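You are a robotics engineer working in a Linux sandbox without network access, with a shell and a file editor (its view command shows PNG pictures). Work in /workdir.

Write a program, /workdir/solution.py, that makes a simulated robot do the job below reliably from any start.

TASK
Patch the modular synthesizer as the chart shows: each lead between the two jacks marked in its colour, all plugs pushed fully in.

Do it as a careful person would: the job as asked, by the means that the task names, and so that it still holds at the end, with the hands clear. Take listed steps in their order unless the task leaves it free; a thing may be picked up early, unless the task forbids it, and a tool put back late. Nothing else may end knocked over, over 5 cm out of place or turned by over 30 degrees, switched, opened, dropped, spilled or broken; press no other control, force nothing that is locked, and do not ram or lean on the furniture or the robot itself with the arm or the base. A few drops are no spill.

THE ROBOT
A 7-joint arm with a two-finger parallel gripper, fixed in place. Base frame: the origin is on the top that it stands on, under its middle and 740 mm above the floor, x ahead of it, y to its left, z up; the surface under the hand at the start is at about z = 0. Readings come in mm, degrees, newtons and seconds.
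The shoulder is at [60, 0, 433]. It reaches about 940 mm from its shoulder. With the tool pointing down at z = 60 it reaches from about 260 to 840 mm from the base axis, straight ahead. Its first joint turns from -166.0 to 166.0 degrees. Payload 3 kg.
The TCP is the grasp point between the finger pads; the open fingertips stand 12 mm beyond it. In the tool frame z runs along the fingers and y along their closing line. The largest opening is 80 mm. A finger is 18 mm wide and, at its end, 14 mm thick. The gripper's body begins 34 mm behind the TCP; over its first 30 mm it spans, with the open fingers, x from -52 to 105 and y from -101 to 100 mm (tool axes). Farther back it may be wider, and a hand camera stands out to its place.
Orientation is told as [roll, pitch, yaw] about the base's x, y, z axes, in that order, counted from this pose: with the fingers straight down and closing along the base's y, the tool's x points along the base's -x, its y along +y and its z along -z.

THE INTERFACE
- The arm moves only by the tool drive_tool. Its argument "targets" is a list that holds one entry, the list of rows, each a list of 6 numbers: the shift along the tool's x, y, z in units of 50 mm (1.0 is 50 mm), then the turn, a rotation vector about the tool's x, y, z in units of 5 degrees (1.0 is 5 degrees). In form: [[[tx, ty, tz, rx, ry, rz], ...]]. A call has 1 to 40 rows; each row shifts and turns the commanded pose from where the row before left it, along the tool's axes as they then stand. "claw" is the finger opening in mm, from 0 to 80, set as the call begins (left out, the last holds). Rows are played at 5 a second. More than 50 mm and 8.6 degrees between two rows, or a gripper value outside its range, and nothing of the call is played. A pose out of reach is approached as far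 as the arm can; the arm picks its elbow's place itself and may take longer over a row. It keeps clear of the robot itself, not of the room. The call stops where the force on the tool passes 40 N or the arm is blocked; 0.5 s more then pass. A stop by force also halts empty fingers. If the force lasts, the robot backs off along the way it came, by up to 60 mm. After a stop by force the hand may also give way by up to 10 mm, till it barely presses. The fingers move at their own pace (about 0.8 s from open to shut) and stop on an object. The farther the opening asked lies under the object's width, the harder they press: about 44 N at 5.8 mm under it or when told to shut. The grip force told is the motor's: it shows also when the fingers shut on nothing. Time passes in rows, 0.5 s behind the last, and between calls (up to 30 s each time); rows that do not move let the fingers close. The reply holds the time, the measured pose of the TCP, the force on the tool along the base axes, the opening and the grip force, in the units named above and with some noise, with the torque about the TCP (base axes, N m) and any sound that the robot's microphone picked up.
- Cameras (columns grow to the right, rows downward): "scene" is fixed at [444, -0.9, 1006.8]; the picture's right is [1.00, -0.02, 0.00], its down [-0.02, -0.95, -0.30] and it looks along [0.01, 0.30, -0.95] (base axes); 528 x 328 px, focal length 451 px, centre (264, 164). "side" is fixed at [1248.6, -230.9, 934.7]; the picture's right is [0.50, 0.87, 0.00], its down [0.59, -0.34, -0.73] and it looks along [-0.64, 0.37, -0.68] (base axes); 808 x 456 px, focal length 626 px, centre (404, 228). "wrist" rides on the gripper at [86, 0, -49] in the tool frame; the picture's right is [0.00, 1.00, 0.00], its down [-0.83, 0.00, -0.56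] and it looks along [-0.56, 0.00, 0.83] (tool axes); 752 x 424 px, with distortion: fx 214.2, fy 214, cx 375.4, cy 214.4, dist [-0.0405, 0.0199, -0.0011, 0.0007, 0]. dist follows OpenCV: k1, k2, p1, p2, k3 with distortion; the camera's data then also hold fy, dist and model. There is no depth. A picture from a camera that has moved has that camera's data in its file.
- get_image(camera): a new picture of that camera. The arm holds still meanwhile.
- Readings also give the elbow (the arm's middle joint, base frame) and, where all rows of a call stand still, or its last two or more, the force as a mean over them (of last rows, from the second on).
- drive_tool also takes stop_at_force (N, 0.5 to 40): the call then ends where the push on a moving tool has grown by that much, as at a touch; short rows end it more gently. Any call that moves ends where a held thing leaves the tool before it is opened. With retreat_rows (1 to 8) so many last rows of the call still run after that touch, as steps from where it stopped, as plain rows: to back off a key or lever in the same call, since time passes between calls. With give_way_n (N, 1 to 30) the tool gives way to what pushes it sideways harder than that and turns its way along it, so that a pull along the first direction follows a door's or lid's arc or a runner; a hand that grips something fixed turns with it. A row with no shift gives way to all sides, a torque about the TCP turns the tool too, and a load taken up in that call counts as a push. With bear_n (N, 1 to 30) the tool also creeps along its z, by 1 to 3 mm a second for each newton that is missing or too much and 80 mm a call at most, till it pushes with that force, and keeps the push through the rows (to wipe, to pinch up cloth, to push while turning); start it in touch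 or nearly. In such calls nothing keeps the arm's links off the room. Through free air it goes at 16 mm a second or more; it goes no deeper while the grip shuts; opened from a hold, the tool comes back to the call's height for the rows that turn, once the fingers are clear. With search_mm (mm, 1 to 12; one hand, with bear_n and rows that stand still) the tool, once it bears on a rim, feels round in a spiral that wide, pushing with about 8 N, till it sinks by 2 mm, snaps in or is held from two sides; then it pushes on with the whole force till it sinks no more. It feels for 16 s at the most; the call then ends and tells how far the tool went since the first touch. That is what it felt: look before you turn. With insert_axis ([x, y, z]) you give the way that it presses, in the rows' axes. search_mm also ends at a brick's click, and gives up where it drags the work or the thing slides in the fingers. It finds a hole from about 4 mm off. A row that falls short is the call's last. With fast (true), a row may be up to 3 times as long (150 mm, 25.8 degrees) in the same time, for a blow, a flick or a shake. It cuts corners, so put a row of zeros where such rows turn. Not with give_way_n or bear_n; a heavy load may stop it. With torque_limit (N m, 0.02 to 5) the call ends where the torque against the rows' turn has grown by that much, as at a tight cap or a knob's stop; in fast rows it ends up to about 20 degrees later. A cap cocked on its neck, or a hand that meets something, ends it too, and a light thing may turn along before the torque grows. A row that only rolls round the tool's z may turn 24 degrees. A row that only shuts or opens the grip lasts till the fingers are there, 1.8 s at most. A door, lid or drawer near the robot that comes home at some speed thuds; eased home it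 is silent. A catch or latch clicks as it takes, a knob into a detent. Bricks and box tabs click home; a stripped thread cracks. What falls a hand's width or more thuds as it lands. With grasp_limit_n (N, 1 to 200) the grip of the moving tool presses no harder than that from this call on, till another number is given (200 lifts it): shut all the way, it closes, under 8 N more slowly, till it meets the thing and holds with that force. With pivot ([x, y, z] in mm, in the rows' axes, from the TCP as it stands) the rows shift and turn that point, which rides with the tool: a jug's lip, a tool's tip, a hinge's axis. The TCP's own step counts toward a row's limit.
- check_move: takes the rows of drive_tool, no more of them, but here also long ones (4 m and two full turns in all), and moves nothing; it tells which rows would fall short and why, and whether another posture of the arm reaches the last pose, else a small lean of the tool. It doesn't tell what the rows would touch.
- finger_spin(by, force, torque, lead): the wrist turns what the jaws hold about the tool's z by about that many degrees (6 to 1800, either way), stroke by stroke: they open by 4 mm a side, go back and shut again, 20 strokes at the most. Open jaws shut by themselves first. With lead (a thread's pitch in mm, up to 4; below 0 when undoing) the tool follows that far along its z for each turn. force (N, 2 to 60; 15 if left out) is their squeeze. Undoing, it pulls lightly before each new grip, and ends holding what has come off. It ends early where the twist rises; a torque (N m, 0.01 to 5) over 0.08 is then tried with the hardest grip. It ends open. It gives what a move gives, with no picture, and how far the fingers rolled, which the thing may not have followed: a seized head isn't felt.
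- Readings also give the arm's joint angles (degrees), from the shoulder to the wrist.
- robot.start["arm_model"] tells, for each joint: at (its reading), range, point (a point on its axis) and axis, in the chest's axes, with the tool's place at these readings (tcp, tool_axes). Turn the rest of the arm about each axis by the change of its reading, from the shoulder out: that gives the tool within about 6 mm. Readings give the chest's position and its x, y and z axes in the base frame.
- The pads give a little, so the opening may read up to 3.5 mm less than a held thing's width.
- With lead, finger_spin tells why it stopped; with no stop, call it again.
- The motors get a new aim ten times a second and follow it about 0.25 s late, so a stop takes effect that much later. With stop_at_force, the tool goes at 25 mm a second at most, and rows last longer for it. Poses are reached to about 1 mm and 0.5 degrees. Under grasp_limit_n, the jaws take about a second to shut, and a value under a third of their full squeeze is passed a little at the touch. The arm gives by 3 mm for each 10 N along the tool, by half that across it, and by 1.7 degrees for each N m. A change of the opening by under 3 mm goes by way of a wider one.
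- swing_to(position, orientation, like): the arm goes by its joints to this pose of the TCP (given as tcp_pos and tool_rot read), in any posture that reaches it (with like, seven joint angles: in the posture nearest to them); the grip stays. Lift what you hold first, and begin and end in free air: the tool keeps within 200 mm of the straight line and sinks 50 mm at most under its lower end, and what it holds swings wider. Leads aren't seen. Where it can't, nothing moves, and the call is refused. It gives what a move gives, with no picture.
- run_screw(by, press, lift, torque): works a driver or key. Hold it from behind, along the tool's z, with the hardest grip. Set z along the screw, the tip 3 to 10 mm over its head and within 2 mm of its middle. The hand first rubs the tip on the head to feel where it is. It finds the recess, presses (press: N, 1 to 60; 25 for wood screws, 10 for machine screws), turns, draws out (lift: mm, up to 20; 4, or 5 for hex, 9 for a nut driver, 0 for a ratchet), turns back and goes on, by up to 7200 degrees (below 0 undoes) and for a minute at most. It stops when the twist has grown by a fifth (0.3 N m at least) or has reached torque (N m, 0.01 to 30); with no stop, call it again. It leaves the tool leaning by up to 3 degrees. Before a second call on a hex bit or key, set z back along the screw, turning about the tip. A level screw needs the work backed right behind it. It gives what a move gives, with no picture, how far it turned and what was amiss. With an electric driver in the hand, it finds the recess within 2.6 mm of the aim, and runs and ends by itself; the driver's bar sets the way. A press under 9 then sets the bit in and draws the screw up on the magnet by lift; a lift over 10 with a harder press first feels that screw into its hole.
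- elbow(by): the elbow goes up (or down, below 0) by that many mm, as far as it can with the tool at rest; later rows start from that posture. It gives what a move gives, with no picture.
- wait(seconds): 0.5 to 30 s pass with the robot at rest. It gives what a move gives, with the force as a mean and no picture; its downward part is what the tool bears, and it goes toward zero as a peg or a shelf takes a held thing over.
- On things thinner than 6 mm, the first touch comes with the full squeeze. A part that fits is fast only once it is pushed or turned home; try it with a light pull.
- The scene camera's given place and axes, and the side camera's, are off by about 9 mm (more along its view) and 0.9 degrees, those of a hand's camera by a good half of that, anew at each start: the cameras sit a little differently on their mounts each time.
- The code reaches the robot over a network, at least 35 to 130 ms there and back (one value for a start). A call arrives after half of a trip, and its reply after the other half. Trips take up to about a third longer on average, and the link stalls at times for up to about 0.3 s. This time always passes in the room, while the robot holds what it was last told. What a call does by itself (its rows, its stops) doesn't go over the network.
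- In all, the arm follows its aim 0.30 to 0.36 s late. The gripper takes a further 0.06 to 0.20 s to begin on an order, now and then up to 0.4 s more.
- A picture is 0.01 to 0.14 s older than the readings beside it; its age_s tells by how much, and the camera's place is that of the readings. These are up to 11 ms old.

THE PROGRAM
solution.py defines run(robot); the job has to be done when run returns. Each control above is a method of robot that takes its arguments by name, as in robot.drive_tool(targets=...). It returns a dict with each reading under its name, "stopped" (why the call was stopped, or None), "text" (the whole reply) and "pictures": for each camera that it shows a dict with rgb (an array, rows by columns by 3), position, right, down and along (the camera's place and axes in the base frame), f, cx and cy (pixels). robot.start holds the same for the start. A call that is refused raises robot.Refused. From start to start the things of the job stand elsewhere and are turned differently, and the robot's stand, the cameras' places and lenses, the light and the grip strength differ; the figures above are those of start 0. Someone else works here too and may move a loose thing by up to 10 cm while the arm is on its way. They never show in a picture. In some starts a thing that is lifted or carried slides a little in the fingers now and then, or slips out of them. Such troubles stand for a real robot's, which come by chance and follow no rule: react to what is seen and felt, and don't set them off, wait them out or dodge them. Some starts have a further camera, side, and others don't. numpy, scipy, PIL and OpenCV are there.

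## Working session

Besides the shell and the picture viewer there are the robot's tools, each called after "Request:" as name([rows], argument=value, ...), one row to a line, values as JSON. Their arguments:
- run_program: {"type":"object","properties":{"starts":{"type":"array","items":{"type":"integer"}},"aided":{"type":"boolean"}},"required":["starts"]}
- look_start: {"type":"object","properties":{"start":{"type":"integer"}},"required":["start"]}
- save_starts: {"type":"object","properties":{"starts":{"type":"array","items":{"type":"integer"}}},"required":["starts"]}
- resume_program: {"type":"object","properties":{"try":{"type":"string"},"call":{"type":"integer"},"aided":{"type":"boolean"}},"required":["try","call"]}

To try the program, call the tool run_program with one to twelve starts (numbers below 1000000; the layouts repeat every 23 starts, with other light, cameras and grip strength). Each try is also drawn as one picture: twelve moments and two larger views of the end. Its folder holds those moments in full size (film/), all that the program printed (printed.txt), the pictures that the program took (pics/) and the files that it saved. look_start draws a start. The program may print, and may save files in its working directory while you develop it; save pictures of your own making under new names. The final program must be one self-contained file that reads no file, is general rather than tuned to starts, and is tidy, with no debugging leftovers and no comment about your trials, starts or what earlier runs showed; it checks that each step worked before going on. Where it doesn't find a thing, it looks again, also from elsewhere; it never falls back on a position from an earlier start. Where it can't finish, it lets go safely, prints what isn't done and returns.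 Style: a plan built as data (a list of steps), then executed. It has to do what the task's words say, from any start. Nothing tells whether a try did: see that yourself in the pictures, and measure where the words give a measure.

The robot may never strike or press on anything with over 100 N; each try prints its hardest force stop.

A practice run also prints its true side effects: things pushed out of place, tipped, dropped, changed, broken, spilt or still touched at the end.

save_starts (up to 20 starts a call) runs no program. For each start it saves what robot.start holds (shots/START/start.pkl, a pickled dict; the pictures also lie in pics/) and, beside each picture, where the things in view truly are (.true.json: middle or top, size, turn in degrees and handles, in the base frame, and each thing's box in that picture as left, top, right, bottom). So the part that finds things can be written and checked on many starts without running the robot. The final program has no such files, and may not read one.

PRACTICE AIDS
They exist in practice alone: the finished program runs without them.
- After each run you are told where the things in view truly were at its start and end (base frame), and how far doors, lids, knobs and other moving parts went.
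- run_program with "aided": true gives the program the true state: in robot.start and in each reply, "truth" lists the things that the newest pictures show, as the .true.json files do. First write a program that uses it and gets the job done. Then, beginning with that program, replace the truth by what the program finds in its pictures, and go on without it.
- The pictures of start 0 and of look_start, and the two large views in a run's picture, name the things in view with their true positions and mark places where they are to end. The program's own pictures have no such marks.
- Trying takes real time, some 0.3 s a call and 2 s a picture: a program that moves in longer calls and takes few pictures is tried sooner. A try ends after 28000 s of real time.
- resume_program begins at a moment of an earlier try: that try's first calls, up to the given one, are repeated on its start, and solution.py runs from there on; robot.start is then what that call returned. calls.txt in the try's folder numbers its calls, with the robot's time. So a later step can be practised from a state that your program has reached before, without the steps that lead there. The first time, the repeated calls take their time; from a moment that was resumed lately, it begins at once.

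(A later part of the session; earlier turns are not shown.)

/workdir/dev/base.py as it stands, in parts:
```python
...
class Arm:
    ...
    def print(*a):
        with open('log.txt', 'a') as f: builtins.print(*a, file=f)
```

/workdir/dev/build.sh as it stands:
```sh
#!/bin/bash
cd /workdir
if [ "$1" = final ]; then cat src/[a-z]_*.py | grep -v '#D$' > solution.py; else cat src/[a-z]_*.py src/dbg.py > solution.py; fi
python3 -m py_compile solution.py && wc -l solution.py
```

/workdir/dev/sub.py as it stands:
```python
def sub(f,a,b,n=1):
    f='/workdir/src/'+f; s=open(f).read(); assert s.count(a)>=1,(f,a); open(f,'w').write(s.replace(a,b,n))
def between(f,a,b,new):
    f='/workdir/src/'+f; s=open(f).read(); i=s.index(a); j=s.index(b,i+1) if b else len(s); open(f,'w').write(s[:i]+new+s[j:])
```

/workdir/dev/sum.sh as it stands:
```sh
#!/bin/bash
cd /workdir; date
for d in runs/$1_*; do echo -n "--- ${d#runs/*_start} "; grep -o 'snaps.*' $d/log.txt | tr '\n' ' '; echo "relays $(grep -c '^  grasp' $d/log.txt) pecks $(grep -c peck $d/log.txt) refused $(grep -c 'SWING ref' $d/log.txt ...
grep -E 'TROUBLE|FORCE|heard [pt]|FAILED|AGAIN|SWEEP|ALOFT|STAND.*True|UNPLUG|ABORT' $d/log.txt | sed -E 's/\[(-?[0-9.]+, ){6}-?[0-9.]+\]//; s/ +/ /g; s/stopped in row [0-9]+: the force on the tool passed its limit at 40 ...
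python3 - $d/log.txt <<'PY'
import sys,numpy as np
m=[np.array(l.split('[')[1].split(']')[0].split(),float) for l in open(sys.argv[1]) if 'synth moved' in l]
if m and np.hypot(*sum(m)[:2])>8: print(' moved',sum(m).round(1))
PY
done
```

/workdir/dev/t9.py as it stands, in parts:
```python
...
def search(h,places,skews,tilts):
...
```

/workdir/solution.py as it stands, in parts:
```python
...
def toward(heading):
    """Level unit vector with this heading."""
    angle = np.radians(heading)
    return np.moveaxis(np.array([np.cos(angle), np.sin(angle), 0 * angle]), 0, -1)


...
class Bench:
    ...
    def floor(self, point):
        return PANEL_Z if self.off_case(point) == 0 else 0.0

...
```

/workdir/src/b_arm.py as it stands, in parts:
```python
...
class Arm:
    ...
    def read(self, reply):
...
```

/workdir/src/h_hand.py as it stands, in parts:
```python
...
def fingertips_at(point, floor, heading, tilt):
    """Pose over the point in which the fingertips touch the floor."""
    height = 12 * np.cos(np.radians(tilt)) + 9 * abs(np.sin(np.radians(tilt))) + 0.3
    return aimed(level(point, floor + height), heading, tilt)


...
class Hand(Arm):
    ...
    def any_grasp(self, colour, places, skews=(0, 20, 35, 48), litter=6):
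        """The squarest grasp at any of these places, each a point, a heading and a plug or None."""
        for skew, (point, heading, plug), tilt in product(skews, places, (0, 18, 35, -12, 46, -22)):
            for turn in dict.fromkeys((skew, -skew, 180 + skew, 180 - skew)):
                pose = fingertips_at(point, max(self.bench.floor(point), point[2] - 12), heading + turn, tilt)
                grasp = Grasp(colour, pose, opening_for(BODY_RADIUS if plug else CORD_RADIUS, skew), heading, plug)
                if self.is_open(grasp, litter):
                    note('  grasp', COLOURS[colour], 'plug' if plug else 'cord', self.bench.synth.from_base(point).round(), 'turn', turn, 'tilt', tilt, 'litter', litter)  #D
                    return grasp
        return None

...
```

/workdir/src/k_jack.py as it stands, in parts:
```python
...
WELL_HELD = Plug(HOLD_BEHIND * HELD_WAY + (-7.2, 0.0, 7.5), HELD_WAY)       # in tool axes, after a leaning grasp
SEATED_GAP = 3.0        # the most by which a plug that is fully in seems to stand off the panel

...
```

Request:
run_program(starts=[112,113,114,115,116,117,118,119,120,121,122,132])

```text
start 112: the program ran to its end; ended at 1214 s after 686 calls; force stops 0; side effects: none; picture: runs/040_start112/film.png
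truly, at the start (base frame, mm): yellow patch lead middle [250.0, 167.0, 2.0]; yellow plug middle [180.0, 83.0, 5.0], turned 134.0 degrees; yellow plug middle [208.0, 55.0, 5.0], turned 134.0 degrees; blue patch lead middle [753.0, -124.0, 2.0]; blue plug middle [638.0, -148.0, 5.0], turned 111.0 degrees; blue plug middle [652.0, -185.0, 5.0], turned 111.0 degrees; red patch lead middle [211.0, 352.0, 2.0]; red plug middle [156.0, 248.0, 5.0], turned 162.0 degrees; red plug middle [193.0, 236.0, 5.0], turned 162.0 degrees; green patch lead middle [495.0, -102.0, 2.0]; green plug middle [380.0, -123.0, 5.0], turned 111.0 degrees; green plug middle [394.0, -161.0, 5.0], turned 111.0 degrees; modular synthesizer middle [410.0, 64.0, 34.0], turned -58.0 degrees; patch chart middle [552.0, 290.0, 133.0], turned -44.0 degrees; brown block middle [779.0, -225.0, 60.0], turned -41.0 degrees; teal block middle [716.0, -289.0, 45.0], turned -46.0 degrees
truly, at the end (base frame, mm): yellow patch lead middle [364.0, 95.0, 87.0]; yellow plug middle [362.0, 71.0, 63.0], turned 23.0 degrees; yellow plug middle [318.0, 125.0, 63.0], turned -103.0 degrees; blue patch lead middle [429.0, 99.0, 89.0]; blue plug middle [340.0, 98.0, 63.0], turned 163.0 degrees; blue plug middle [406.0, 16.0, 63.0], turned 127.0 degrees; red patch lead middle [474.0, 45.0, 97.0]; red plug middle [384.0, 43.0, 63.0], turned 142.0 degrees; red plug middle [449.0, -39.0, 63.0], turned 143.0 degrees; green patch lead middle [473.0, -32.0, 89.0]; green plug middle [427.0, -11.0, 63.0], turned 56.0 degrees; green plug middle [471.0, -66.0, 63.0], turned 29.0 degrees; orange block middle [652.0, -352.0, 30.0], turned -40.0 degrees; teal block middle [716.0, -289.0, 45.0], turned -46.0 degrees
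Could not press the plug in jack 1 home: the hand cannot get at the jack.
All leads are patched.

start 113: the program ran to its end; ended at 926 s after 534 calls; force stops 0; side effects: none; picture: runs/040_start113/film.png
truly, at the start (base frame, mm): yellow patch lead middle [379.0, 258.0, 2.0]; yellow plug middle [316.0, 160.0, 5.0], turned 157.0 degrees; yellow plug middle [353.0, 144.0, 5.0], turned 157.0 degrees; blue patch lead middle [726.0, 248.0, 2.0]; blue plug middle [678.0, 138.0, 5.0], turned 176.0 degrees; blue plug middle [718.0, 135.0, 5.0], turned 176.0 degrees; red patch lead middle [79.0, 392.0, 2.0]; red plug middle [135.0, 289.0, 5.0], turned -142.0 degrees; red plug middle [166.0, 314.0, 5.0], turned -142.0 degrees; green patch lead middle [631.0, 352.0, 2.0]; green plug middle [654.0, 237.0, 5.0], turned -159.0 degrees; green plug middle [691.0, 251.0, 5.0], turned -159.0 degrees; modular synthesizer middle [444.0, 281.0, 34.0], turned 0.0 degrees
truly, at the end (base frame, mm): yellow patch lead middle [308.0, 253.0, 68.0]; yellow plug middle [385.0, 247.0, 63.0], turned -46.0 degrees; yellow plug middle [315.0, 251.0, 63.0], turned 107.0 degrees; blue patch lead middle [370.0, 248.0, 88.0]; blue plug middle [350.0, 249.0, 63.0], turned -179.0 degrees; blue plug middle [454.0, 242.0, 63.0], turned -14.0 degrees; red patch lead middle [415.0, 245.0, 92.0]; red plug middle [420.0, 244.0, 63.0], turned -172.0 degrees; red plug middle [525.0, 238.0, 63.0], turned -46.0 degrees; green patch lead middle [463.0, 231.0, 76.0]; green plug middle [490.0, 240.0, 63.0], turned 163.0 degrees; green plug middle [559.0, 236.0, 63.0], turned -100.0 degrees; modular synthesizer middle [440.0, 289.0, 34.0], turned -4.0 degrees
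All leads are patched.

start 114: the program ran to its end; ended at 950 s after 560 calls; force stops 0; side effects: none; picture: runs/040_start114/film.png
truly, at the start (base frame, mm): yellow patch lead middle [285.0, -36.0, 2.0]; yellow plug middle [253.0, -141.0, 5.0], turned 158.0 degrees; yellow plug middle [290.0, -156.0, 5.0], turned 158.0 degrees; blue patch lead middle [769.0, -196.0, 3.0]; blue plug middle [674.0, -265.0, 5.0], turned 135.0 degrees; blue plug middle [703.0, -293.0, 5.0], turned 132.0 degrees; red patch lead middle [303.0, 232.0, 2.0]; red plug middle [237.0, 135.0, 5.0], turned 155.0 degrees; red plug middle [273.0, 119.0, 5.0], turned 155.0 degrees; green patch lead middle [696.0, -240.0, 2.0]; green plug middle [590.0, -289.0, 5.0], turned 126.0 degrees; green plug middle [612.0, -323.0, 5.0], turned 125.0 degrees; modular synthesizer middle [464.0, -94.0, 34.0], turned -49.0 degrees
truly, at the end (base frame, mm): yellow patch lead middle [421.0, -39.0, 97.0]; yellow plug middle [349.0, -33.0, 63.0], turned 140.0 degrees; yellow plug middle [395.0, -85.0, 63.0], turned -163.0 degrees; blue patch lead middle [457.0, -57.0, 135.0]; blue plug middle [372.0, -59.0, 63.0], turned 137.0 degrees; blue plug middle [442.0, -138.0, 63.0], turned 177.0 degrees; red patch lead middle [414.0, -182.0, 60.0]; red plug middle [418.0, -111.0, 63.0], turned 128.0 degrees; red plug middle [488.0, -190.0, 63.0], turned 78.0 degrees; green patch lead middle [490.0, -160.0, 79.0]; green plug middle [511.0, -216.0, 63.0], turned -57.0 degrees; green plug middle [465.0, -164.0, 63.0], turned 142.0 degrees
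All leads are patched.

start 115: the program ran to its end; ended at 653 s after 409 calls; force stops 0; side effects: none; picture: runs/040_start115/film.png
truly, at the start (base frame, mm): yellow patch lead middle [326.0, 193.0, 2.0]; yellow plug middle [298.0, 80.0, 5.0], turned 176.0 degrees; yellow plug middle [338.0, 77.0, 5.0], turned 176.0 degrees; blue patch lead middle [770.0, 220.0, 2.0]; blue plug middle [723.0, 112.0, 5.0], turned 167.0 degrees; blue plug middle [762.0, 103.0, 5.0], turned 167.0 degrees; red patch lead middle [149.0, 405.0, 2.0]; red plug middle [99.0, 298.0, 5.0], turned 165.0 degrees; red plug middle [138.0, 288.0, 5.0], turned 165.0 degrees; green patch lead middle [595.0, 198.0, 2.0]; green plug middle [580.0, 82.0, 5.0], turned -178.0 degrees; green plug middle [620.0, 83.0, 5.0], turned -178.0 degrees; patch chart middle [375.0, 599.0, 133.0], turned -1.0 degrees; modular synthesizer middle [441.0, 351.0, 34.0], turned -2.0 degrees
truly, at the end (base frame, mm): yellow patch lead middle [371.0, 357.0, 86.0]; yellow plug middle [396.0, 313.0, 63.0], turned -19.0 degrees; yellow plug middle [326.0, 310.0, 63.0], turned -178.0 degrees; blue patch lead middle [374.0, 334.0, 82.0]; blue plug middle [361.0, 311.0, 63.0], turned 180.0 degrees; blue plug middle [465.0, 316.0, 63.0], turned 35.0 degrees; red patch lead middle [447.0, 338.0, 93.0]; red plug middle [431.0, 315.0, 63.0], turned 180.0 degrees; red plug middle [536.0, 320.0, 63.0], turned 64.0 degrees; green patch lead middle [512.0, 339.0, 84.0]; green plug middle [501.0, 318.0, 63.0], turned -39.0 degrees; green plug middle [571.0, 321.0, 63.0], turned 109.0 degrees; modular synthesizer middle [446.0, 361.0, 34.0], turned 3.0 degrees
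All leads are patched.

start 116: the program ran to its end; ended at 875 s after 508 calls; force stops 0; side effects: none; picture: runs/040_start116/film.png
truly, at the start (base frame, mm): yellow patch lead middle [108.0, 390.0, 4.0]; yellow plug middle [102.0, 273.0, 5.0], turned -175.0 degrees; yellow plug middle [141.0, 279.0, 5.0], turned -170.0 degrees; blue patch lead middle [706.0, 272.0, 2.0]; blue plug middle [665.0, 163.0, 5.0], turned 169.0 degrees; blue plug middle [704.0, 155.0, 5.0], turned 169.0 degrees; red patch lead middle [65.0, 394.0, 2.0]; red plug middle [-1.0, 310.0, 5.0], turned 160.0 degrees; red plug middle [17.0, 278.0, 5.0], turned 151.0 degrees; green patch lead middle [442.0, 226.0, 2.0]; green plug middle [431.0, 109.0, 5.0], turned -176.0 degrees; green plug middle [471.0, 112.0, 5.0], turned -176.0 degrees; patch chart middle [426.0, 553.0, 133.0], turned 3.0 degrees; modular synthesizer middle [360.0, 302.0, 34.0], turned 6.0 degrees
truly, at the end (base frame, mm): yellow patch lead middle [313.0, 293.0, 84.0]; yellow plug middle [241.0, 243.0, 63.0], turned -158.0 degrees; yellow plug middle [311.0, 249.0, 63.0], turned -131.0 degrees; blue patch lead middle [357.0, 276.0, 99.0]; blue plug middle [276.0, 246.0, 63.0], turned 178.0 degrees; blue plug middle [380.0, 255.0, 63.0], turned 164.0 degrees; red patch lead middle [370.0, 273.0, 99.0]; red plug middle [346.0, 252.0, 63.0], turned -166.0 degrees; red plug middle [450.0, 262.0, 63.0], turned 31.0 degrees; green patch lead middle [442.0, 278.0, 87.0]; green plug middle [485.0, 265.0, 63.0], turned 104.0 degrees; green plug middle [415.0, 259.0, 63.0], turned 14.0 degrees
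All leads are patched.

start 117: the program ran to its end; ended at 856 s after 518 calls; force stops 0; side effects: none; picture: runs/040_start117/film.png
truly, at the start (base frame, mm): yellow patch lead middle [370.0, 196.0, 2.0]; yellow plug middle [299.0, 103.0, 5.0], turned 152.0 degrees; yellow plug middle [334.0, 84.0, 5.0], turned 152.0 degrees; blue patch lead middle [699.0, 259.0, 4.0]; blue plug middle [732.0, 146.0, 5.0], turned -152.0 degrees; blue plug middle [769.0, 165.0, 5.0], turned -155.0 degrees; red patch lead middle [114.0, 393.0, 2.0]; red plug middle [73.0, 283.0, 5.0], turned 169.0 degrees; red plug middle [113.0, 276.0, 5.0], turned 169.0 degrees; green patch lead middle [701.0, 234.0, 4.0]; green plug middle [620.0, 145.0, 5.0], turned 142.0 degrees; green plug middle [662.0, 126.0, 5.0], turned 147.0 degrees; modular synthesizer middle [450.0, 282.0, 34.0], turned -6.0 degrees; patch chart middle [585.0, 588.0, 133.0], turned -2.0 degrees
truly, at the end (base frame, mm): yellow patch lead middle [387.0, 302.0, 94.0]; yellow plug middle [393.0, 242.0, 63.0], turned 88.0 degrees; yellow plug middle [324.0, 249.0, 63.0], turned -168.0 degrees; blue patch lead middle [374.0, 230.0, 72.0]; blue plug middle [463.0, 234.0, 63.0], turned 165.0 degrees; blue plug middle [359.0, 245.0, 63.0], turned 10.0 degrees; red patch lead middle [436.0, 255.0, 86.0]; red plug middle [428.0, 238.0, 63.0], turned 167.0 degrees; red plug middle [533.0, 227.0, 63.0], turned 27.0 degrees; green patch lead middle [541.0, 276.0, 95.0]; green plug middle [568.0, 223.0, 63.0], turned -179.0 degrees; green plug middle [498.0, 231.0, 63.0], turned -175.0 degrees; modular synthesizer middle [450.0, 282.0, 34.0], turned -6.0 degrees
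All leads are patched.

start 118: the program ran to its end; ended at 1055 s after 597 calls; force stops 0; side effects: none; picture: runs/040_start118/film.png
truly, at the start (base frame, mm): yellow patch lead middle [287.0, -68.0, 2.0]; yellow plug middle [172.0, -46.0, 5.0], turned 89.0 degrees; yellow plug middle [171.0, -86.0, 5.0], turned 89.0 degrees; blue patch lead middle [161.0, -527.0, 2.0]; blue plug middle [53.0, -571.0, 5.0], turned 121.0 degrees; blue plug middle [74.0, -605.0, 5.0], turned 122.0 degrees; red patch lead middle [307.0, 36.0, 2.0]; red plug middle [189.0, 33.0, 5.0], turned 102.0 degrees; red plug middle [197.0, -6.0, 5.0], turned 102.0 degrees; green patch lead middle [251.0, -456.0, 3.0]; green plug middle [139.0, -494.0, 5.0], turned 115.0 degrees; green plug middle [165.0, -535.0, 5.0], turned 124.0 degrees; modular synthesizer middle [267.0, -295.0, 34.0], turned -81.0 degrees; patch chart middle [506.0, -235.0, 133.0], turned -96.0 degrees; teal block middle [252.0, -760.0, 45.0], turned -91.0 degrees; brown block middle [342.0, -760.0, 60.0], turned -86.0 degrees
truly, at the end (base frame, mm): yellow patch lead middle [271.0, -230.0, 94.0]; yellow plug middle [215.0, -253.0, 63.0], turned -41.0 degrees; yellow plug middle [202.0, -184.0, 63.0], turned -52.0 degrees; blue patch lead middle [277.0, -267.0, 87.0]; blue plug middle [228.0, -321.0, 63.0], turned -51.0 degrees; blue plug middle [208.0, -218.0, 63.0], turned 98.0 degrees; red patch lead middle [299.0, -325.0, 89.0]; red plug middle [242.0, -390.0, 63.0], turned -70.0 degrees; red plug middle [222.0, -287.0, 63.0], turned 98.0 degrees; green patch lead middle [259.0, -407.0, 76.0]; green plug middle [248.0, -425.0, 63.0], turned -2.0 degrees; green plug middle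 [235.0, -356.0, 63.0], turned 162.0 degrees
All leads are patched.

start 119: the program ran to its end; ended at 867 s after 515 calls; force stops 0; side effects: none; picture: runs/040_start119/film.png
truly, at the start (base frame, mm): yellow patch lead middle [263.0, 262.0, 2.0]; yellow plug middle [237.0, 153.0, 5.0], turned 164.0 degrees; yellow plug middle [276.0, 142.0, 5.0], turned 164.0 degrees; blue patch lead middle [697.0, 213.0, 4.0]; blue plug middle [748.0, 106.0, 5.0], turned -144.0 degrees; blue plug middle [780.0, 131.0, 5.0], turned -147.0 degrees; red patch lead middle [135.0, 387.0, 2.0]; red plug middle [146.0, 270.0, 5.0], turned -165.0 degrees; red plug middle [184.0, 280.0, 5.0], turned -165.0 degrees; green patch lead middle [717.0, 209.0, 5.0]; green plug middle [632.0, 134.0, 5.0], turned 149.0 degrees; green plug middle [658.0, 105.0, 5.0], turned 148.0 degrees; modular synthesizer middle [441.0, 275.0, 34.0], turned -1.0 degrees
truly, at the end (base frame, mm): yellow patch lead middle [355.0, 269.0, 89.0]; yellow plug middle [317.0, 231.0, 63.0], turned -172.0 degrees; yellow plug middle [388.0, 230.0, 63.0], turned -150.0 degrees; blue patch lead middle [367.0, 222.0, 79.0]; blue plug middle [457.0, 229.0, 63.0], turned 95.0 degrees; blue plug middle [353.0, 231.0, 63.0], turned -141.0 degrees; red patch lead middle [487.0, 245.0, 86.0]; red plug middle [528.0, 228.0, 63.0], turned 10.0 degrees; red plug middle [423.0, 230.0, 63.0], turned 170.0 degrees; green patch lead middle [516.0, 281.0, 97.0]; green plug middle [563.0, 228.0, 63.0], turned -20.0 degrees; green plug middle [493.0, 229.0, 63.0], turned 170.0 degrees; modular synthesizer middle [441.0, 275.0, 34.0], turned -1.0 degrees
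All leads are patched.

start 120: the program ran to its end; ended at 897 s after 540 calls; force stops 0; side effects: none; picture: runs/040_start120/film.png
truly, at the start (base frame, mm): yellow patch lead middle [331.0, 238.0, 2.0]; yellow plug middle [261.0, 144.0, 5.0], turned 153.0 degrees; yellow plug middle [297.0, 126.0, 5.0], turned 153.0 degrees; blue patch lead middle [741.0, 242.0, 2.0]; blue plug middle [753.0, 125.0, 5.0], turned -165.0 degrees; blue plug middle [791.0, 135.0, 5.0], turned -165.0 degrees; red patch lead middle [165.0, 340.0, 2.0]; red plug middle [122.0, 231.0, 5.0], turned 168.0 degrees; red plug middle [161.0, 222.0, 5.0], turned 168.0 degrees; green patch lead middle [619.0, 217.0, 2.0]; green plug middle [597.0, 100.0, 5.0], turned -162.0 degrees; green plug middle [635.0, 112.0, 5.0], turned -162.0 degrees
truly, at the end (base frame, mm): yellow patch lead middle [319.0, 308.0, 86.0]; yellow plug middle [395.0, 273.0, 63.0], turned -131.0 degrees; yellow plug middle [326.0, 262.0, 63.0], turned 173.0 degrees; blue patch lead middle [387.0, 260.0, 72.0]; blue plug middle [361.0, 268.0, 63.0], turned -172.0 degrees; blue plug middle [465.0, 284.0, 63.0], turned -20.0 degrees; red patch lead middle [459.0, 260.0, 62.0]; red plug middle [430.0, 279.0, 63.0], turned 163.0 degrees; red plug middle [534.0, 295.0, 63.0], turned -71.0 degrees; green patch lead middle [504.0, 273.0, 63.0]; green plug middle [499.0, 290.0, 63.0], turned -12.0 degrees; green plug middle [568.0, 301.0, 63.0], turned 169.0 degrees; modular synthesizer middle [440.0, 327.0, 34.0], turned 9.0 degrees
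All leads are patched.

start 121: the program ran to its end; ended at 1017 s after 579 calls; force stops 0; side effects: none; picture: runs/040_start121/film.png
truly, at the start (base frame, mm): yellow patch lead middle [196.0, 437.0, 2.0]; yellow plug middle [183.0, 321.0, 5.0], turned -177.0 degrees; blue patch lead middle [600.0, 200.0, 2.0]; blue plug middle [617.0, 84.0, 5.0], turned -162.0 degrees; blue plug middle [655.0, 97.0, 5.0], turned -162.0 degrees; red patch lead middle [174.0, 201.0, 2.0]; red plug middle [208.0, 89.0, 5.0], turned -153.0 degrees; red plug middle [244.0, 107.0, 5.0], turned -153.0 degrees; green patch lead middle [656.0, 305.0, 2.0]; green plug middle [664.0, 188.0, 5.0], turned -167.0 degrees; green plug middle [703.0, 197.0, 5.0], turned -167.0 degrees; modular synthesizer middle [452.0, 290.0, 34.0], turned 1.0 degrees
truly, at the end (base frame, mm): yellow patch lead middle [365.0, 305.0, 131.0]; yellow plug middle [399.0, 243.0, 63.0], turned 130.0 degrees; yellow plug middle [329.0, 243.0, 63.0], turned -172.0 degrees; blue patch lead middle [413.0, 278.0, 97.0]; blue plug middle [364.0, 243.0, 63.0], turned 125.0 degrees; blue plug middle [469.0, 243.0, 63.0], turned -55.0 degrees; red patch lead middle [496.0, 220.0, 63.0]; red plug middle [539.0, 243.0, 63.0], turned 142.0 degrees; red plug middle [434.0, 243.0, 63.0], turned -172.0 degrees; green patch lead middle [551.0, 306.0, 91.0]; green plug middle [504.0, 243.0, 63.0], turned 175.0 degrees; green plug middle [574.0, 243.0, 63.0], turned -122.0 degrees; modular synthesizer middle [452.0, 289.0, 34.0], turned 0.0 degrees
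All leads are patched.

start 122: the program ran to its end; ended at 1015 s after 568 calls; force stops 0; side effects: none; picture: runs/040_start122/film.png
truly, at the start (base frame, mm): yellow patch lead middle [266.0, 115.0, 2.0]; yellow plug middle [208.0, 13.0, 5.0], turned 160.0 degrees; yellow plug middle [246.0, 0.0, 5.0], turned 160.0 degrees; blue patch lead middle [515.0, -320.0, 2.0]; blue plug middle [398.0, -334.0, 5.0], turned 106.0 degrees; blue plug middle [409.0, -372.0, 5.0], turned 106.0 degrees; red patch lead middle [351.0, 214.0, 3.0]; red plug middle [236.0, 187.0, 5.0], turned 114.0 degrees; red plug middle [259.0, 139.0, 6.0], turned 118.0 degrees; green patch lead middle [479.0, -142.0, 2.0]; green plug middle [392.0, -221.0, 5.0], turned 142.0 degrees; green plug middle [424.0, -245.0, 5.0], turned 142.0 degrees; modular synthesizer middle [461.0, -47.0, 34.0], turned -46.0 degrees
truly, at the end (base frame, mm): yellow patch lead middle [352.0, -36.0, 57.0]; yellow plug middle [342.0, 9.0, 63.0], turned 179.0 degrees; yellow plug middle [390.0, -41.0, 63.0], turned 158.0 degrees; blue patch lead middle [462.0, -19.0, 82.0]; blue plug middle [366.0, -16.0, 63.0], turned 117.0 degrees; blue plug middle [438.0, -92.0, 63.0], turned 124.0 degrees; red patch lead middle [475.0, -45.0, 97.0]; red plug middle [414.0, -67.0, 63.0], turned 135.0 degrees; red plug middle [487.0, -142.0, 63.0], turned -58.0 degrees; green patch lead middle [494.0, -134.0, 77.0]; green plug middle [462.0, -117.0, 63.0], turned 177.0 degrees; green plug middle [511.0, -168.0, 63.0], turned 74.0 degrees
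All leads are patched.

start 132: the program ran to its end; ended at 1423 s after 828 calls; force stops 1, the hardest at 40 N; side effects: none; picture: runs/040_start132/film.png
truly, at the start (base frame, mm): yellow patch lead middle [249.0, 179.0, 12.0]; yellow plug middle [154.0, 112.0, 5.0], turned 156.0 degrees; yellow plug middle [189.0, 95.0, 5.0], turned 156.0 degrees; blue patch lead middle [545.0, 223.0, 2.0]; blue plug middle [507.0, 112.0, 5.0], turned 171.0 degrees; blue plug middle [546.0, 106.0, 5.0], turned 171.0 degrees; red patch lead middle [72.0, 393.0, 2.0]; red plug middle [-14.0, 314.0, 5.0], turned 143.0 degrees; red plug middle [17.0, 289.0, 5.0], turned 143.0 degrees; green patch lead middle [407.0, 233.0, 2.0]; green plug middle [381.0, 119.0, 5.0], turned 178.0 degrees; green plug middle [422.0, 117.0, 5.0], turned 177.0 degrees; modular synthesizer middle [297.0, 299.0, 34.0], turned 15.0 degrees; orange block middle [760.0, 212.0, 30.0], turned 5.0 degrees
truly, at the end (base frame, mm): yellow patch lead middle [253.0, 264.0, 90.0]; yellow plug middle [182.0, 222.0, 63.0], turned -37.0 degrees; yellow plug middle [251.0, 234.0, 63.0], turned -113.0 degrees; blue patch lead middle [275.0, 301.0, 85.0]; blue plug middle [217.0, 228.0, 63.0], turned -146.0 degrees; blue plug middle [320.0, 247.0, 63.0], turned -145.0 degrees; red patch lead middle [347.0, 235.0, 72.0]; red plug middle [286.0, 240.0, 63.0], turned -168.0 degrees; red plug middle [389.0, 259.0, 63.0], turned -103.0 degrees; green patch lead middle [436.0, 282.0, 75.0]; green plug middle [355.0, 253.0, 63.0], turned -107.0 degrees; green plug middle [424.0, 265.0, 63.0], turned 16.0 degrees; orange block middle [760.0, 212.0, 30.0], turned 5.0 degrees
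All leads are patched.
```

```bash
cd /workdir; dev/sum.sh 040 | cut -c1-170 | head -50; grep -A6 INSPECT runs/040_start112/log.txt | cut -c1-300; grep -B2 -A2 "FORCE STOP" runs/040_start132/log.txt | cut -c1-170
```

```text
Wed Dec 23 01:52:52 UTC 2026
--- 112 snaps 8 relays 6 pecks 14 refused 0 combs 0 rakes 0
 heard thud, thud call 68
 TROUBLE the hand was stopped on its way (stopped in row 22: the held thing left the tool) t=122 call=69
 SWEEP 0 0 225 26.12176795209981 [ 0.1 -0.1 0.1] stopped in row 24: the force on the tool changed by as much as was asked; the commanded pos
 TROUBLE the synthesizer is not where it was t=376 call=213
 PRESS AGAIN 0 3.738768974161161
FAILED press the plug in jack 1 home the hand cannot get at the jack
 moved [20.6 -5.6  6.4]
--- 113 snaps 8 relays 4 pecks 8 refused 1 combs 0 rakes 0
 PRESS AGAIN 2 4.3483293018917415
 moved [-4.7  8.1 -3.8]
--- 114 snaps 8 relays 5 pecks 13 refused 1 combs 0 rakes 0
 TROUBLE the plug cannot be picked up as it lies t=393 call=235
 TROUBLE the plug is no longer where it was t=484 call=277
--- 115 snaps 8 relays 1 pecks 9 refused 0 combs 0 rakes 0
 moved [6.2 8.4 5.3]
--- 116 snaps 8 relays 2 pecks 19 refused 2 combs 1 rakes 0
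--- 117 snaps 8 relays 4 pecks 9 refused 0 combs 0 rakes 0
 PRESS AGAIN 2 3.836750518463951
--- 118 snaps 8 relays 7 pecks 13 refused 0 combs 1 rakes 0
 TROUBLE there is no room to put the plug down t=406 call=214
--- 119 snaps 8 relays 3 pecks 12 refused 0 combs 0 rakes 0
 PRESS AGAIN 4 3.2906071856093355
 PRESS AGAIN 5 3.201914874063217
--- 120 snaps 8 relays 5 pecks 8 refused 1 combs 0 rakes 0
--- 121 snaps 8 relays 4 pecks 34 refused 0 combs 1 rakes 0
--- 122 snaps 8 relays 4 pecks 14 refused 2 combs 0 rakes 0
 TROUBLE something is in the way over the jack t=400 call=220
--- 132 snaps 8 relays 12 pecks 8 refused 5 combs 0 rakes 0
 TROUBLE the fingers missed the lead t=306 call=163
 TROUBLE the fingers missed the lead t=551 call=300
 TROUBLE the fingers missed the lead t=583 call=318
 heard thud call 326
 TROUBLE the arm fell short of a pose t=742 call=409
 FORCE STOP 526  af {'claw': 0}
 ALOFT air18
 TROUBLE the hand was stopped on its way (stopped in row 7: the held thing left the tool) t=1063 call=605
 moved [ -2.1 -10.5  -4.4]
INSPECT {0: [3.4, 3.8, 3.7, nan], 1: [3.1, 1.8, 0.9, 0.3], 2: [-0.2, -0.1, -1.2, 2.8], 3: [0.5, 0.6, 0.8, 0.6], 4: [1.3, 1.3, 0.3, 0.3], 5: [1.4, 1.0, 0.6, 0.2], 6: [0.4, 1.0, 1.6, 1.4], 7: [1.4, 0.9, 0.5, 0.3]} snaps 8
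== press the plug in jack 1 home
  PRESS AGAIN 0 3.738768974161161
  untwist [348.6 181.7 159.7] [-57.2, -36.2, 119.2, 159.3, 87.7, 15.9, 1.2] 1197.5
   -> [-59.0, -34.5, 116.5, 158.8, 82.6, 20.7, 1.7] None 1198.6
   -> [39.7, 8.4, -11.9, 164.5, -28.6, 4.4, 77.2] None 1203.3
   -> [48.9, 8.4, -13.4, 163.4, 13.3, 8.8, 43.8] None 1205.2
   -> [22.6, 7.3, -4.6, 147.6, 1.2, 25.2, -0.7] None 930.7
  grasp blue plug [   5. -173.   10.] turn 0 tilt 0 litter 6
   FORCE STOP 526 stopped in row 1: the force on the tool passed its limit at 40 N (the readings are from af {'claw': 0}
  taken at [-0.5 -0.8  0.7] z 13.0 width 8.9
  spot [ -43. -327.] 54 -90 320 cost 34
```

```bash
cd /workdir && for r in 035_start89 040_start112 040_start132; do echo "-- $r"; grep -B7 -A3 "thud" runs/$r/log.txt | cut -c1-190; done; grep -l thud runs/0{2[5-9],3[0-7],40}_*/log.txt
```

```text
-- 035_start89
== see which leads are caught under the case
== free the yellow lead from under the case
yellow open [0, 2] [([-98, -185, 6], 12, 0), ([-137, -193, 6], 12, 0)] t=50 call=39 map01
  grasp yellow plug [-106. -149.    7.] turn 0 tilt 18 litter 6
  taken at [-0.6 -0.  -0.2] z 14.3 width 7.9
  pull at [-160.  -52.    1.] from z 119, 0 55 past 80
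  track [[355.0, -3.0], [360.0, -194.0], [200.0, -300.0]] cost 0
   heard thud call 65
   stopped: stopped in row 7: the held thing left the tool; the commanded pose is now the measured one [-0.7  0.2 -1.6]
  TROUBLE the hand was stopped on its way (stopped in row 7: the held thing left the tool; the commanded pose is now the measured one) [40.9, -54.3, -4.6, 141.1, -3.7, 93.1, 7.5] t=108 call=
  forces 104:0 112:0 129:0 164:0 200:0 234:0 268:0 304:0 339:0 374:0 408:0 444:0 479:0
-- 040_start112
   -> [100.1, -1.5, -48.6, 155.0, -1.6, 44.7, 1.3] None 55.2
   -> [91.1, 3.3, -38.7, 151.4, 3.9, 35.6, -2.8] None 56.4
   -> [56.5, 7.0, -4.4, 147.8, 0.8, 25.2, -0.3] None 58.4
  grasp yellow plug [-106. -149.    5.] turn 0 tilt 18 litter 6
  taken at [-0.9 -1.1  0.2] z 14.7 width 7.8
  pull at [-159.  -56.    0.] from z 115, 0 55 past 76
  track [[317.0, -25.0], [400.0, -186.0], [240.0, -270.0]] cost 0
   heard thud, thud call 68
   stopped: stopped in row 22: the held thing left the tool; the commanded pose is now the measured one [-1.   0.4  0.1]
  TROUBLE the hand was stopped on its way (stopped in row 22: the held thing left the tool; the commanded pose is now the measured one) [21.3, -28.1, -15.0, 124.0, -6.9, 83.3, 26.0] t=122 ca
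  forces 103:0 110:0 130:1 165:0 200:0 235:0 269:0 305:0 340:0 375:0 409:0 445:0 479:0
-- 040_start132
  grasp green cord [  79. -125.    0.] turn 200 tilt 46 litter 6
  taken at [ 0.3 -0.5 -0. ] z 15.1 width 0.0
  TROUBLE the fingers missed the lead [13.4, 42.5, 2.5, 141.2, 124.9, 46.6, -5.1] t=551 call=300
green open [7] [([0, -147, 5], -88, -9)] t=567 call=312 map09
  grasp green cord [  92. -119.    0.] turn 200 tilt 18 litter 6
  taken at [ 0.4 -0.3  0. ] z 14.5 width 0.0
  TROUBLE the fingers missed the lead [25.3, 42.3, 6.2, 132.3, 116.2, 11.6, 10.3] t=583 call=318
   heard thud call 326
green open [7] [([156, -114, 5], 87, 0)] t=598 call=330 map10
  grasp green plug [ 149. -115.    5.] turn 180 tilt 46 litter 6
  taken at [ 0.1 -0.6 -0.1] z 15.0 width 8.6
runs/026_start48/log.txt
runs/028_start58/log.txt
runs/029_start63/log.txt
runs/029_start64/log.txt
runs/029_start69/log.txt
runs/035_start89/log.txt
runs/037_start105/log.txt
runs/037_start110/log.txt
runs/040_start112/log.txt
runs/040_start132/log.txt
```

```bash
cd /workdir && python3 - <<'E'
import glob,re
rows=[]
for f in sorted(glob.glob('runs/0[2-4][0-9]_*/log.txt')):
    r=f.split('/')[1]
    if r[:3] not in ('026','028','029','035','037','040'): continue
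    blocks=re.split(r'\n(?=\w+ open \[)',open(f).read())
    for b in blocks:
        g=re.search(r'grasp (\w+) (\w+) \[.*?\] turn (\S+) tilt (\S+)',b); w=re.search(r'width (\S+)',b)
        if not w: continue
        pull='pull at' in b; lost=re.search(r'TROUBLE (.{12}).*left the tool',b); thud='thud' in b
        if pull: rows.append((g[2] if g else '-',int(g[4]) if g else 0,float(w[1]),(lost[1] if lost else '')+' THUD'*thud,r))
        elif lost or thud: print('nopull',r,g and g.groups(),w[1],lost and lost[1],thud)
from itertools import groupby
for k,v in groupby(sorted(rows),key=lambda x:x[:2]): print(k,' '.join('%.1f'%x[2]+('[%s %s]'%(x[3],x[4][:3]+'/'+x[4][9:]) if x[3] else '') for x in v))
E
sed -n 1,22p src/e_plug.py
```

```text
nopull 029_start63 ('green', 'cord', '200', '46') 0.0 None True
nopull 029_start64 None 8.3 None True
nopull 029_start69 None 10.3 None True
nopull 040_start132 ('green', 'cord', '200', '18') 0.0 None True
nopull 040_start132 ('yellow', 'plug', '0', '0') 1.3 the hand was False
('cord', -22) 1.4
('cord', 0) 2.1 2.9[ THUD 028/58]
('cord', 18) 1.1 2.5 2.6
('cord', 35) 2.1 2.8
('cord', 46) 1.5 2.5 2.8 3.2
('plug', 0) 5.0 5.1 5.1 5.2 5.2 5.2 5.2 5.3 5.3 5.3 5.3 5.3 5.4 5.4 5.4 5.4 5.4 5.4 5.5 5.5 5.5 5.5 5.5 5.5 5.5 5.5 5.5 5.5 5.6 5.6 5.6 5.6 5.6 5.6 5.6 5.6 5.6 5.7 5.7 5.7 5.7 5.7 5.7 5.7 5.7 5.7 5.7 5.7 5.8 5.8 5.8 5.8 5.8 5.9 5.9 5.9 5.9 5.9 6.0 6.0 6.1 6.1 6.1 6.2 6.3 7.9 8.1 8.1 8.2 8.3 8.3 8.4 8.4
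('plug', 18) 2.4 2.4 2.4 4.6 4.8 5.1[the cord did 035/64] 5.2 5.2 5.4 6.0 6.6 7.8[the hand was THUD 040/112] 7.9[the hand was THUD 035/89] 8.0 8.3[the cord did THUD 037/105] 8.5
('plug', 35) 4.1 4.1[ THUD 026/48] 4.1[the cord did THUD 037/110] 5.0[the cord did 029/64] 8.3 8.4 8.4 8.4 8.5[the cord did 035/64] 9.4
('plug', 46) 1.9 3.7 4.3 7.9[the cord did 037/108] 8.0 8.1 8.1[the cord did 035/85] 8.2 8.7
# ---------------------------------------------------------------- plugs

TIP_LENGTH, BODY_LENGTH, BODY_RADIUS, CORD_RADIUS = 15.0, 25.0, 4.75, 2.0
PLUG_PARTS = np.array([[0, BODY_LENGTH, BODY_RADIUS], [10, 34, 3.2], [10, 60, CORD_RADIUS]])  # from, to, radius
CORD_LENGTH = 380.0


@dataclass(frozen=True, eq=False)
class Plug:
    """A plug: its shoulder, where the coloured body ends and the metal begins, and the way it points."""
    shoulder: np.ndarray
    way: np.ndarray

    @property
    def heading(self):
        return heading_of(self.way)

    @property
    def pitch(self):
        return float(np.degrees(np.arcsin(self.way[2])))

    def behind(self, distance):
```

```bash
cd /workdir && cat > /tmp/e.py <<'E'
exec(open('/workdir/dev/sub.py').read())
sub('k_jack.py','SEATED_GAP = 3.0','SEATED_GAP = 4.8')
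sub('h_hand.py','''                pose = fingertips_at(point, max(self.bench.floor(point), point[2] - 12), heading + turn, tilt)
''','''                off_centre = 2.5 * np.sign(tilt) * toward(heading + turn) if plug else 0
                pose = fingertips_at(point - off_centre, max(self.bench.floor(point), point[2] - 12), heading + turn, tilt)
''')
E
python3 /tmp/e.py; dev/build.sh final; python3 -m pyflakes solution.py 2>&1 | head; awk 'length>120{print length": "FILENAME":"FNR}' src/[a-z]_*.py | wc -l; awk 'length>120{print FNR": "$0}' solution.py; python3 - <<'E'
import ast,builtins,re,collections
s=open('/workdir/solution.py').read(); t=ast.parse(s)
defs=set(); 
for n in ast.walk(t):
    if isinstance(n,(ast.FunctionDef,ast.ClassDef)): defs.add(n.name)
    if isinstance(n,ast.Name) and isinstance(n.ctx,ast.Store): defs.add(n.id)
    if isinstance(n,ast.Attribute) and isinstance(n.ctx,ast.Store): defs.add(n.attr)
    if isinstance(n,ast.arg): defs.add(n.arg)
    if isinstance(n,ast.alias): defs.add(n.asname or n.name)
names={n.id for n in ast.walk(t) if isinstance(n,ast.Name) and isinstance(n.ctx,ast.Load)}
attrs={n.attr for n in ast.walk(t) if isinstance(n,ast.Attribute) and isinstance(n.ctx,ast.Load)}
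print('unused',defs-names-attrs); print('undefined',names-defs-set(dir(builtins)))
for f in ast.walk(t):
    if isinstance(f,ast.FunctionDef):
        st={n.id for n in ast.walk(f) if isinstance(n,ast.Name) and isinstance(n.ctx,ast.Store)}|{a.arg for a in f.args.args}
        ld={n.id for n in ast.walk(f) if isinstance(n,ast.Name) and isinstance(n.ctx,ast.Load)}
        if st-ld-{'_'}: print(f.name,st-ld-{'_'})
print(re.findall(r'.*(?:note\(|truth|TRUTH|open\(|trial|debug).*',s))
E
```

```text
2054 solution.py
python3.13: No module named pyflakes
36
515:     weights = np.array([picture.sample(picture.rgb, points)[1] / length(points - picture.eye) ** 2 for picture in pictures])
675:         total, weights = np.zeros(on_synth.shape + (len(COLOURS) + 1,), np.float32), np.zeros(on_synth.shape, np.float32)
925:         covered = np.array([self.table.at(self.table.cover[..., colour], spots) > 0.5 for colour in range(len(COLOURS))])
933:         costs = (lack(self.footprints.query(spots[:, :2])[0], 130) + 2 * lack(self.table.at(self.table.inland, spots), 70)
946:         turns, bends, spans = np.array(list(product(range(-90, 91, 6), (0, -45, 45, -90, 90), range(longest, 199, -20)))).T
1093:         if any(length(pose.at - grasp.pose.at) < 12 and abs(pose.axes - grasp.pose.axes).max() < 0.4 for pose in self.failed):
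1119:                 pose = fingertips_at(point - off_centre, max(self.bench.floor(point), point[2] - 12), heading + turn, tilt)
1161:         self.go(replace(pose, at=fingertips_at(pose.at, self.bench.floor(pose.at) + 1, 0, pose.tilt).at), 3, stop_at_force=2.5)
1297:         in_open = (bench.off_case(voxels) + (voxels[..., 2] > PANEL_Z) > 0) & (bench.chart.from_base(voxels)[..., 1] < -100)
1348:         plug, match = fit_plug([picture], colour, guess, [4 * guess.way, 0.3 * across], [0.5 * np.cross(guess.way, across)])
1382:     points = [level(foot, z) + min(20 + z - lowest, catch.past_corner) * along_edge for z in np.arange(lowest, 480, 5.0)]
1400:         if way and not hand.follow([poses[step] for step in range(now + way, index + way, way)], rest=3, stop_at_force=25):
1460:     track += np.outer(np.linspace(0, 1, len(track)) ** 2, level(bench.jack(jack)) + 90 * toward(bench.front) - track[-1])
1505:             start = Grasp(colour, fingertips_at(point - 17 * way + aside * np.cross(UP, way), 0, heading, tilt), 0, heading)
1653:         self.hand.shut_on(Grasp(self.colour, replace(self.hand.pose, tilt=LEAN), 16, self.heading, Plug(self.place, -UP)))
1787:         return (catch.past_corner > 0) + 2 * catch.may_jam + 4 * sum(length(catch.spot - spot) < 20 for spot in self.jams)
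1845:         if grasp := self.clean_grasp(colour, plugs) or self.grasp_on_neighbour(colour) or self.grasp_aloft(colour, plugs):
1879:             if np.hypot(synth.x - home.x, synth.y - home.y) < most_shift and abs(wrapped(synth.yaw - home.yaw)) < most_turn:
1960:         gaps = {jack: [eyes.gap_at(picture, colours[jack], places[jack]) for picture, places in views] for jack in colours}
1986:             return any(wrapped(heading - bench.front) > 10 for heading in Socket(self.eyes, wanted[jack], jack).sides()[:1])
unused {'_', 'run'}
undefined {'refusal'}
['    def is_open(self, grasp, litter=6, further=()):', '                if self.is_open(grasp):', '                if self.is_open(grasp, litter):', '            if hand.is_open(start, 35, [start.pose.shifted(distance * way) for distance in (25, 50, 75, 100)]):', '        if hand.is_open(start, np.inf, poses) and hand.can_reach(0, *start.approach, *poses, last, height=150):']
```

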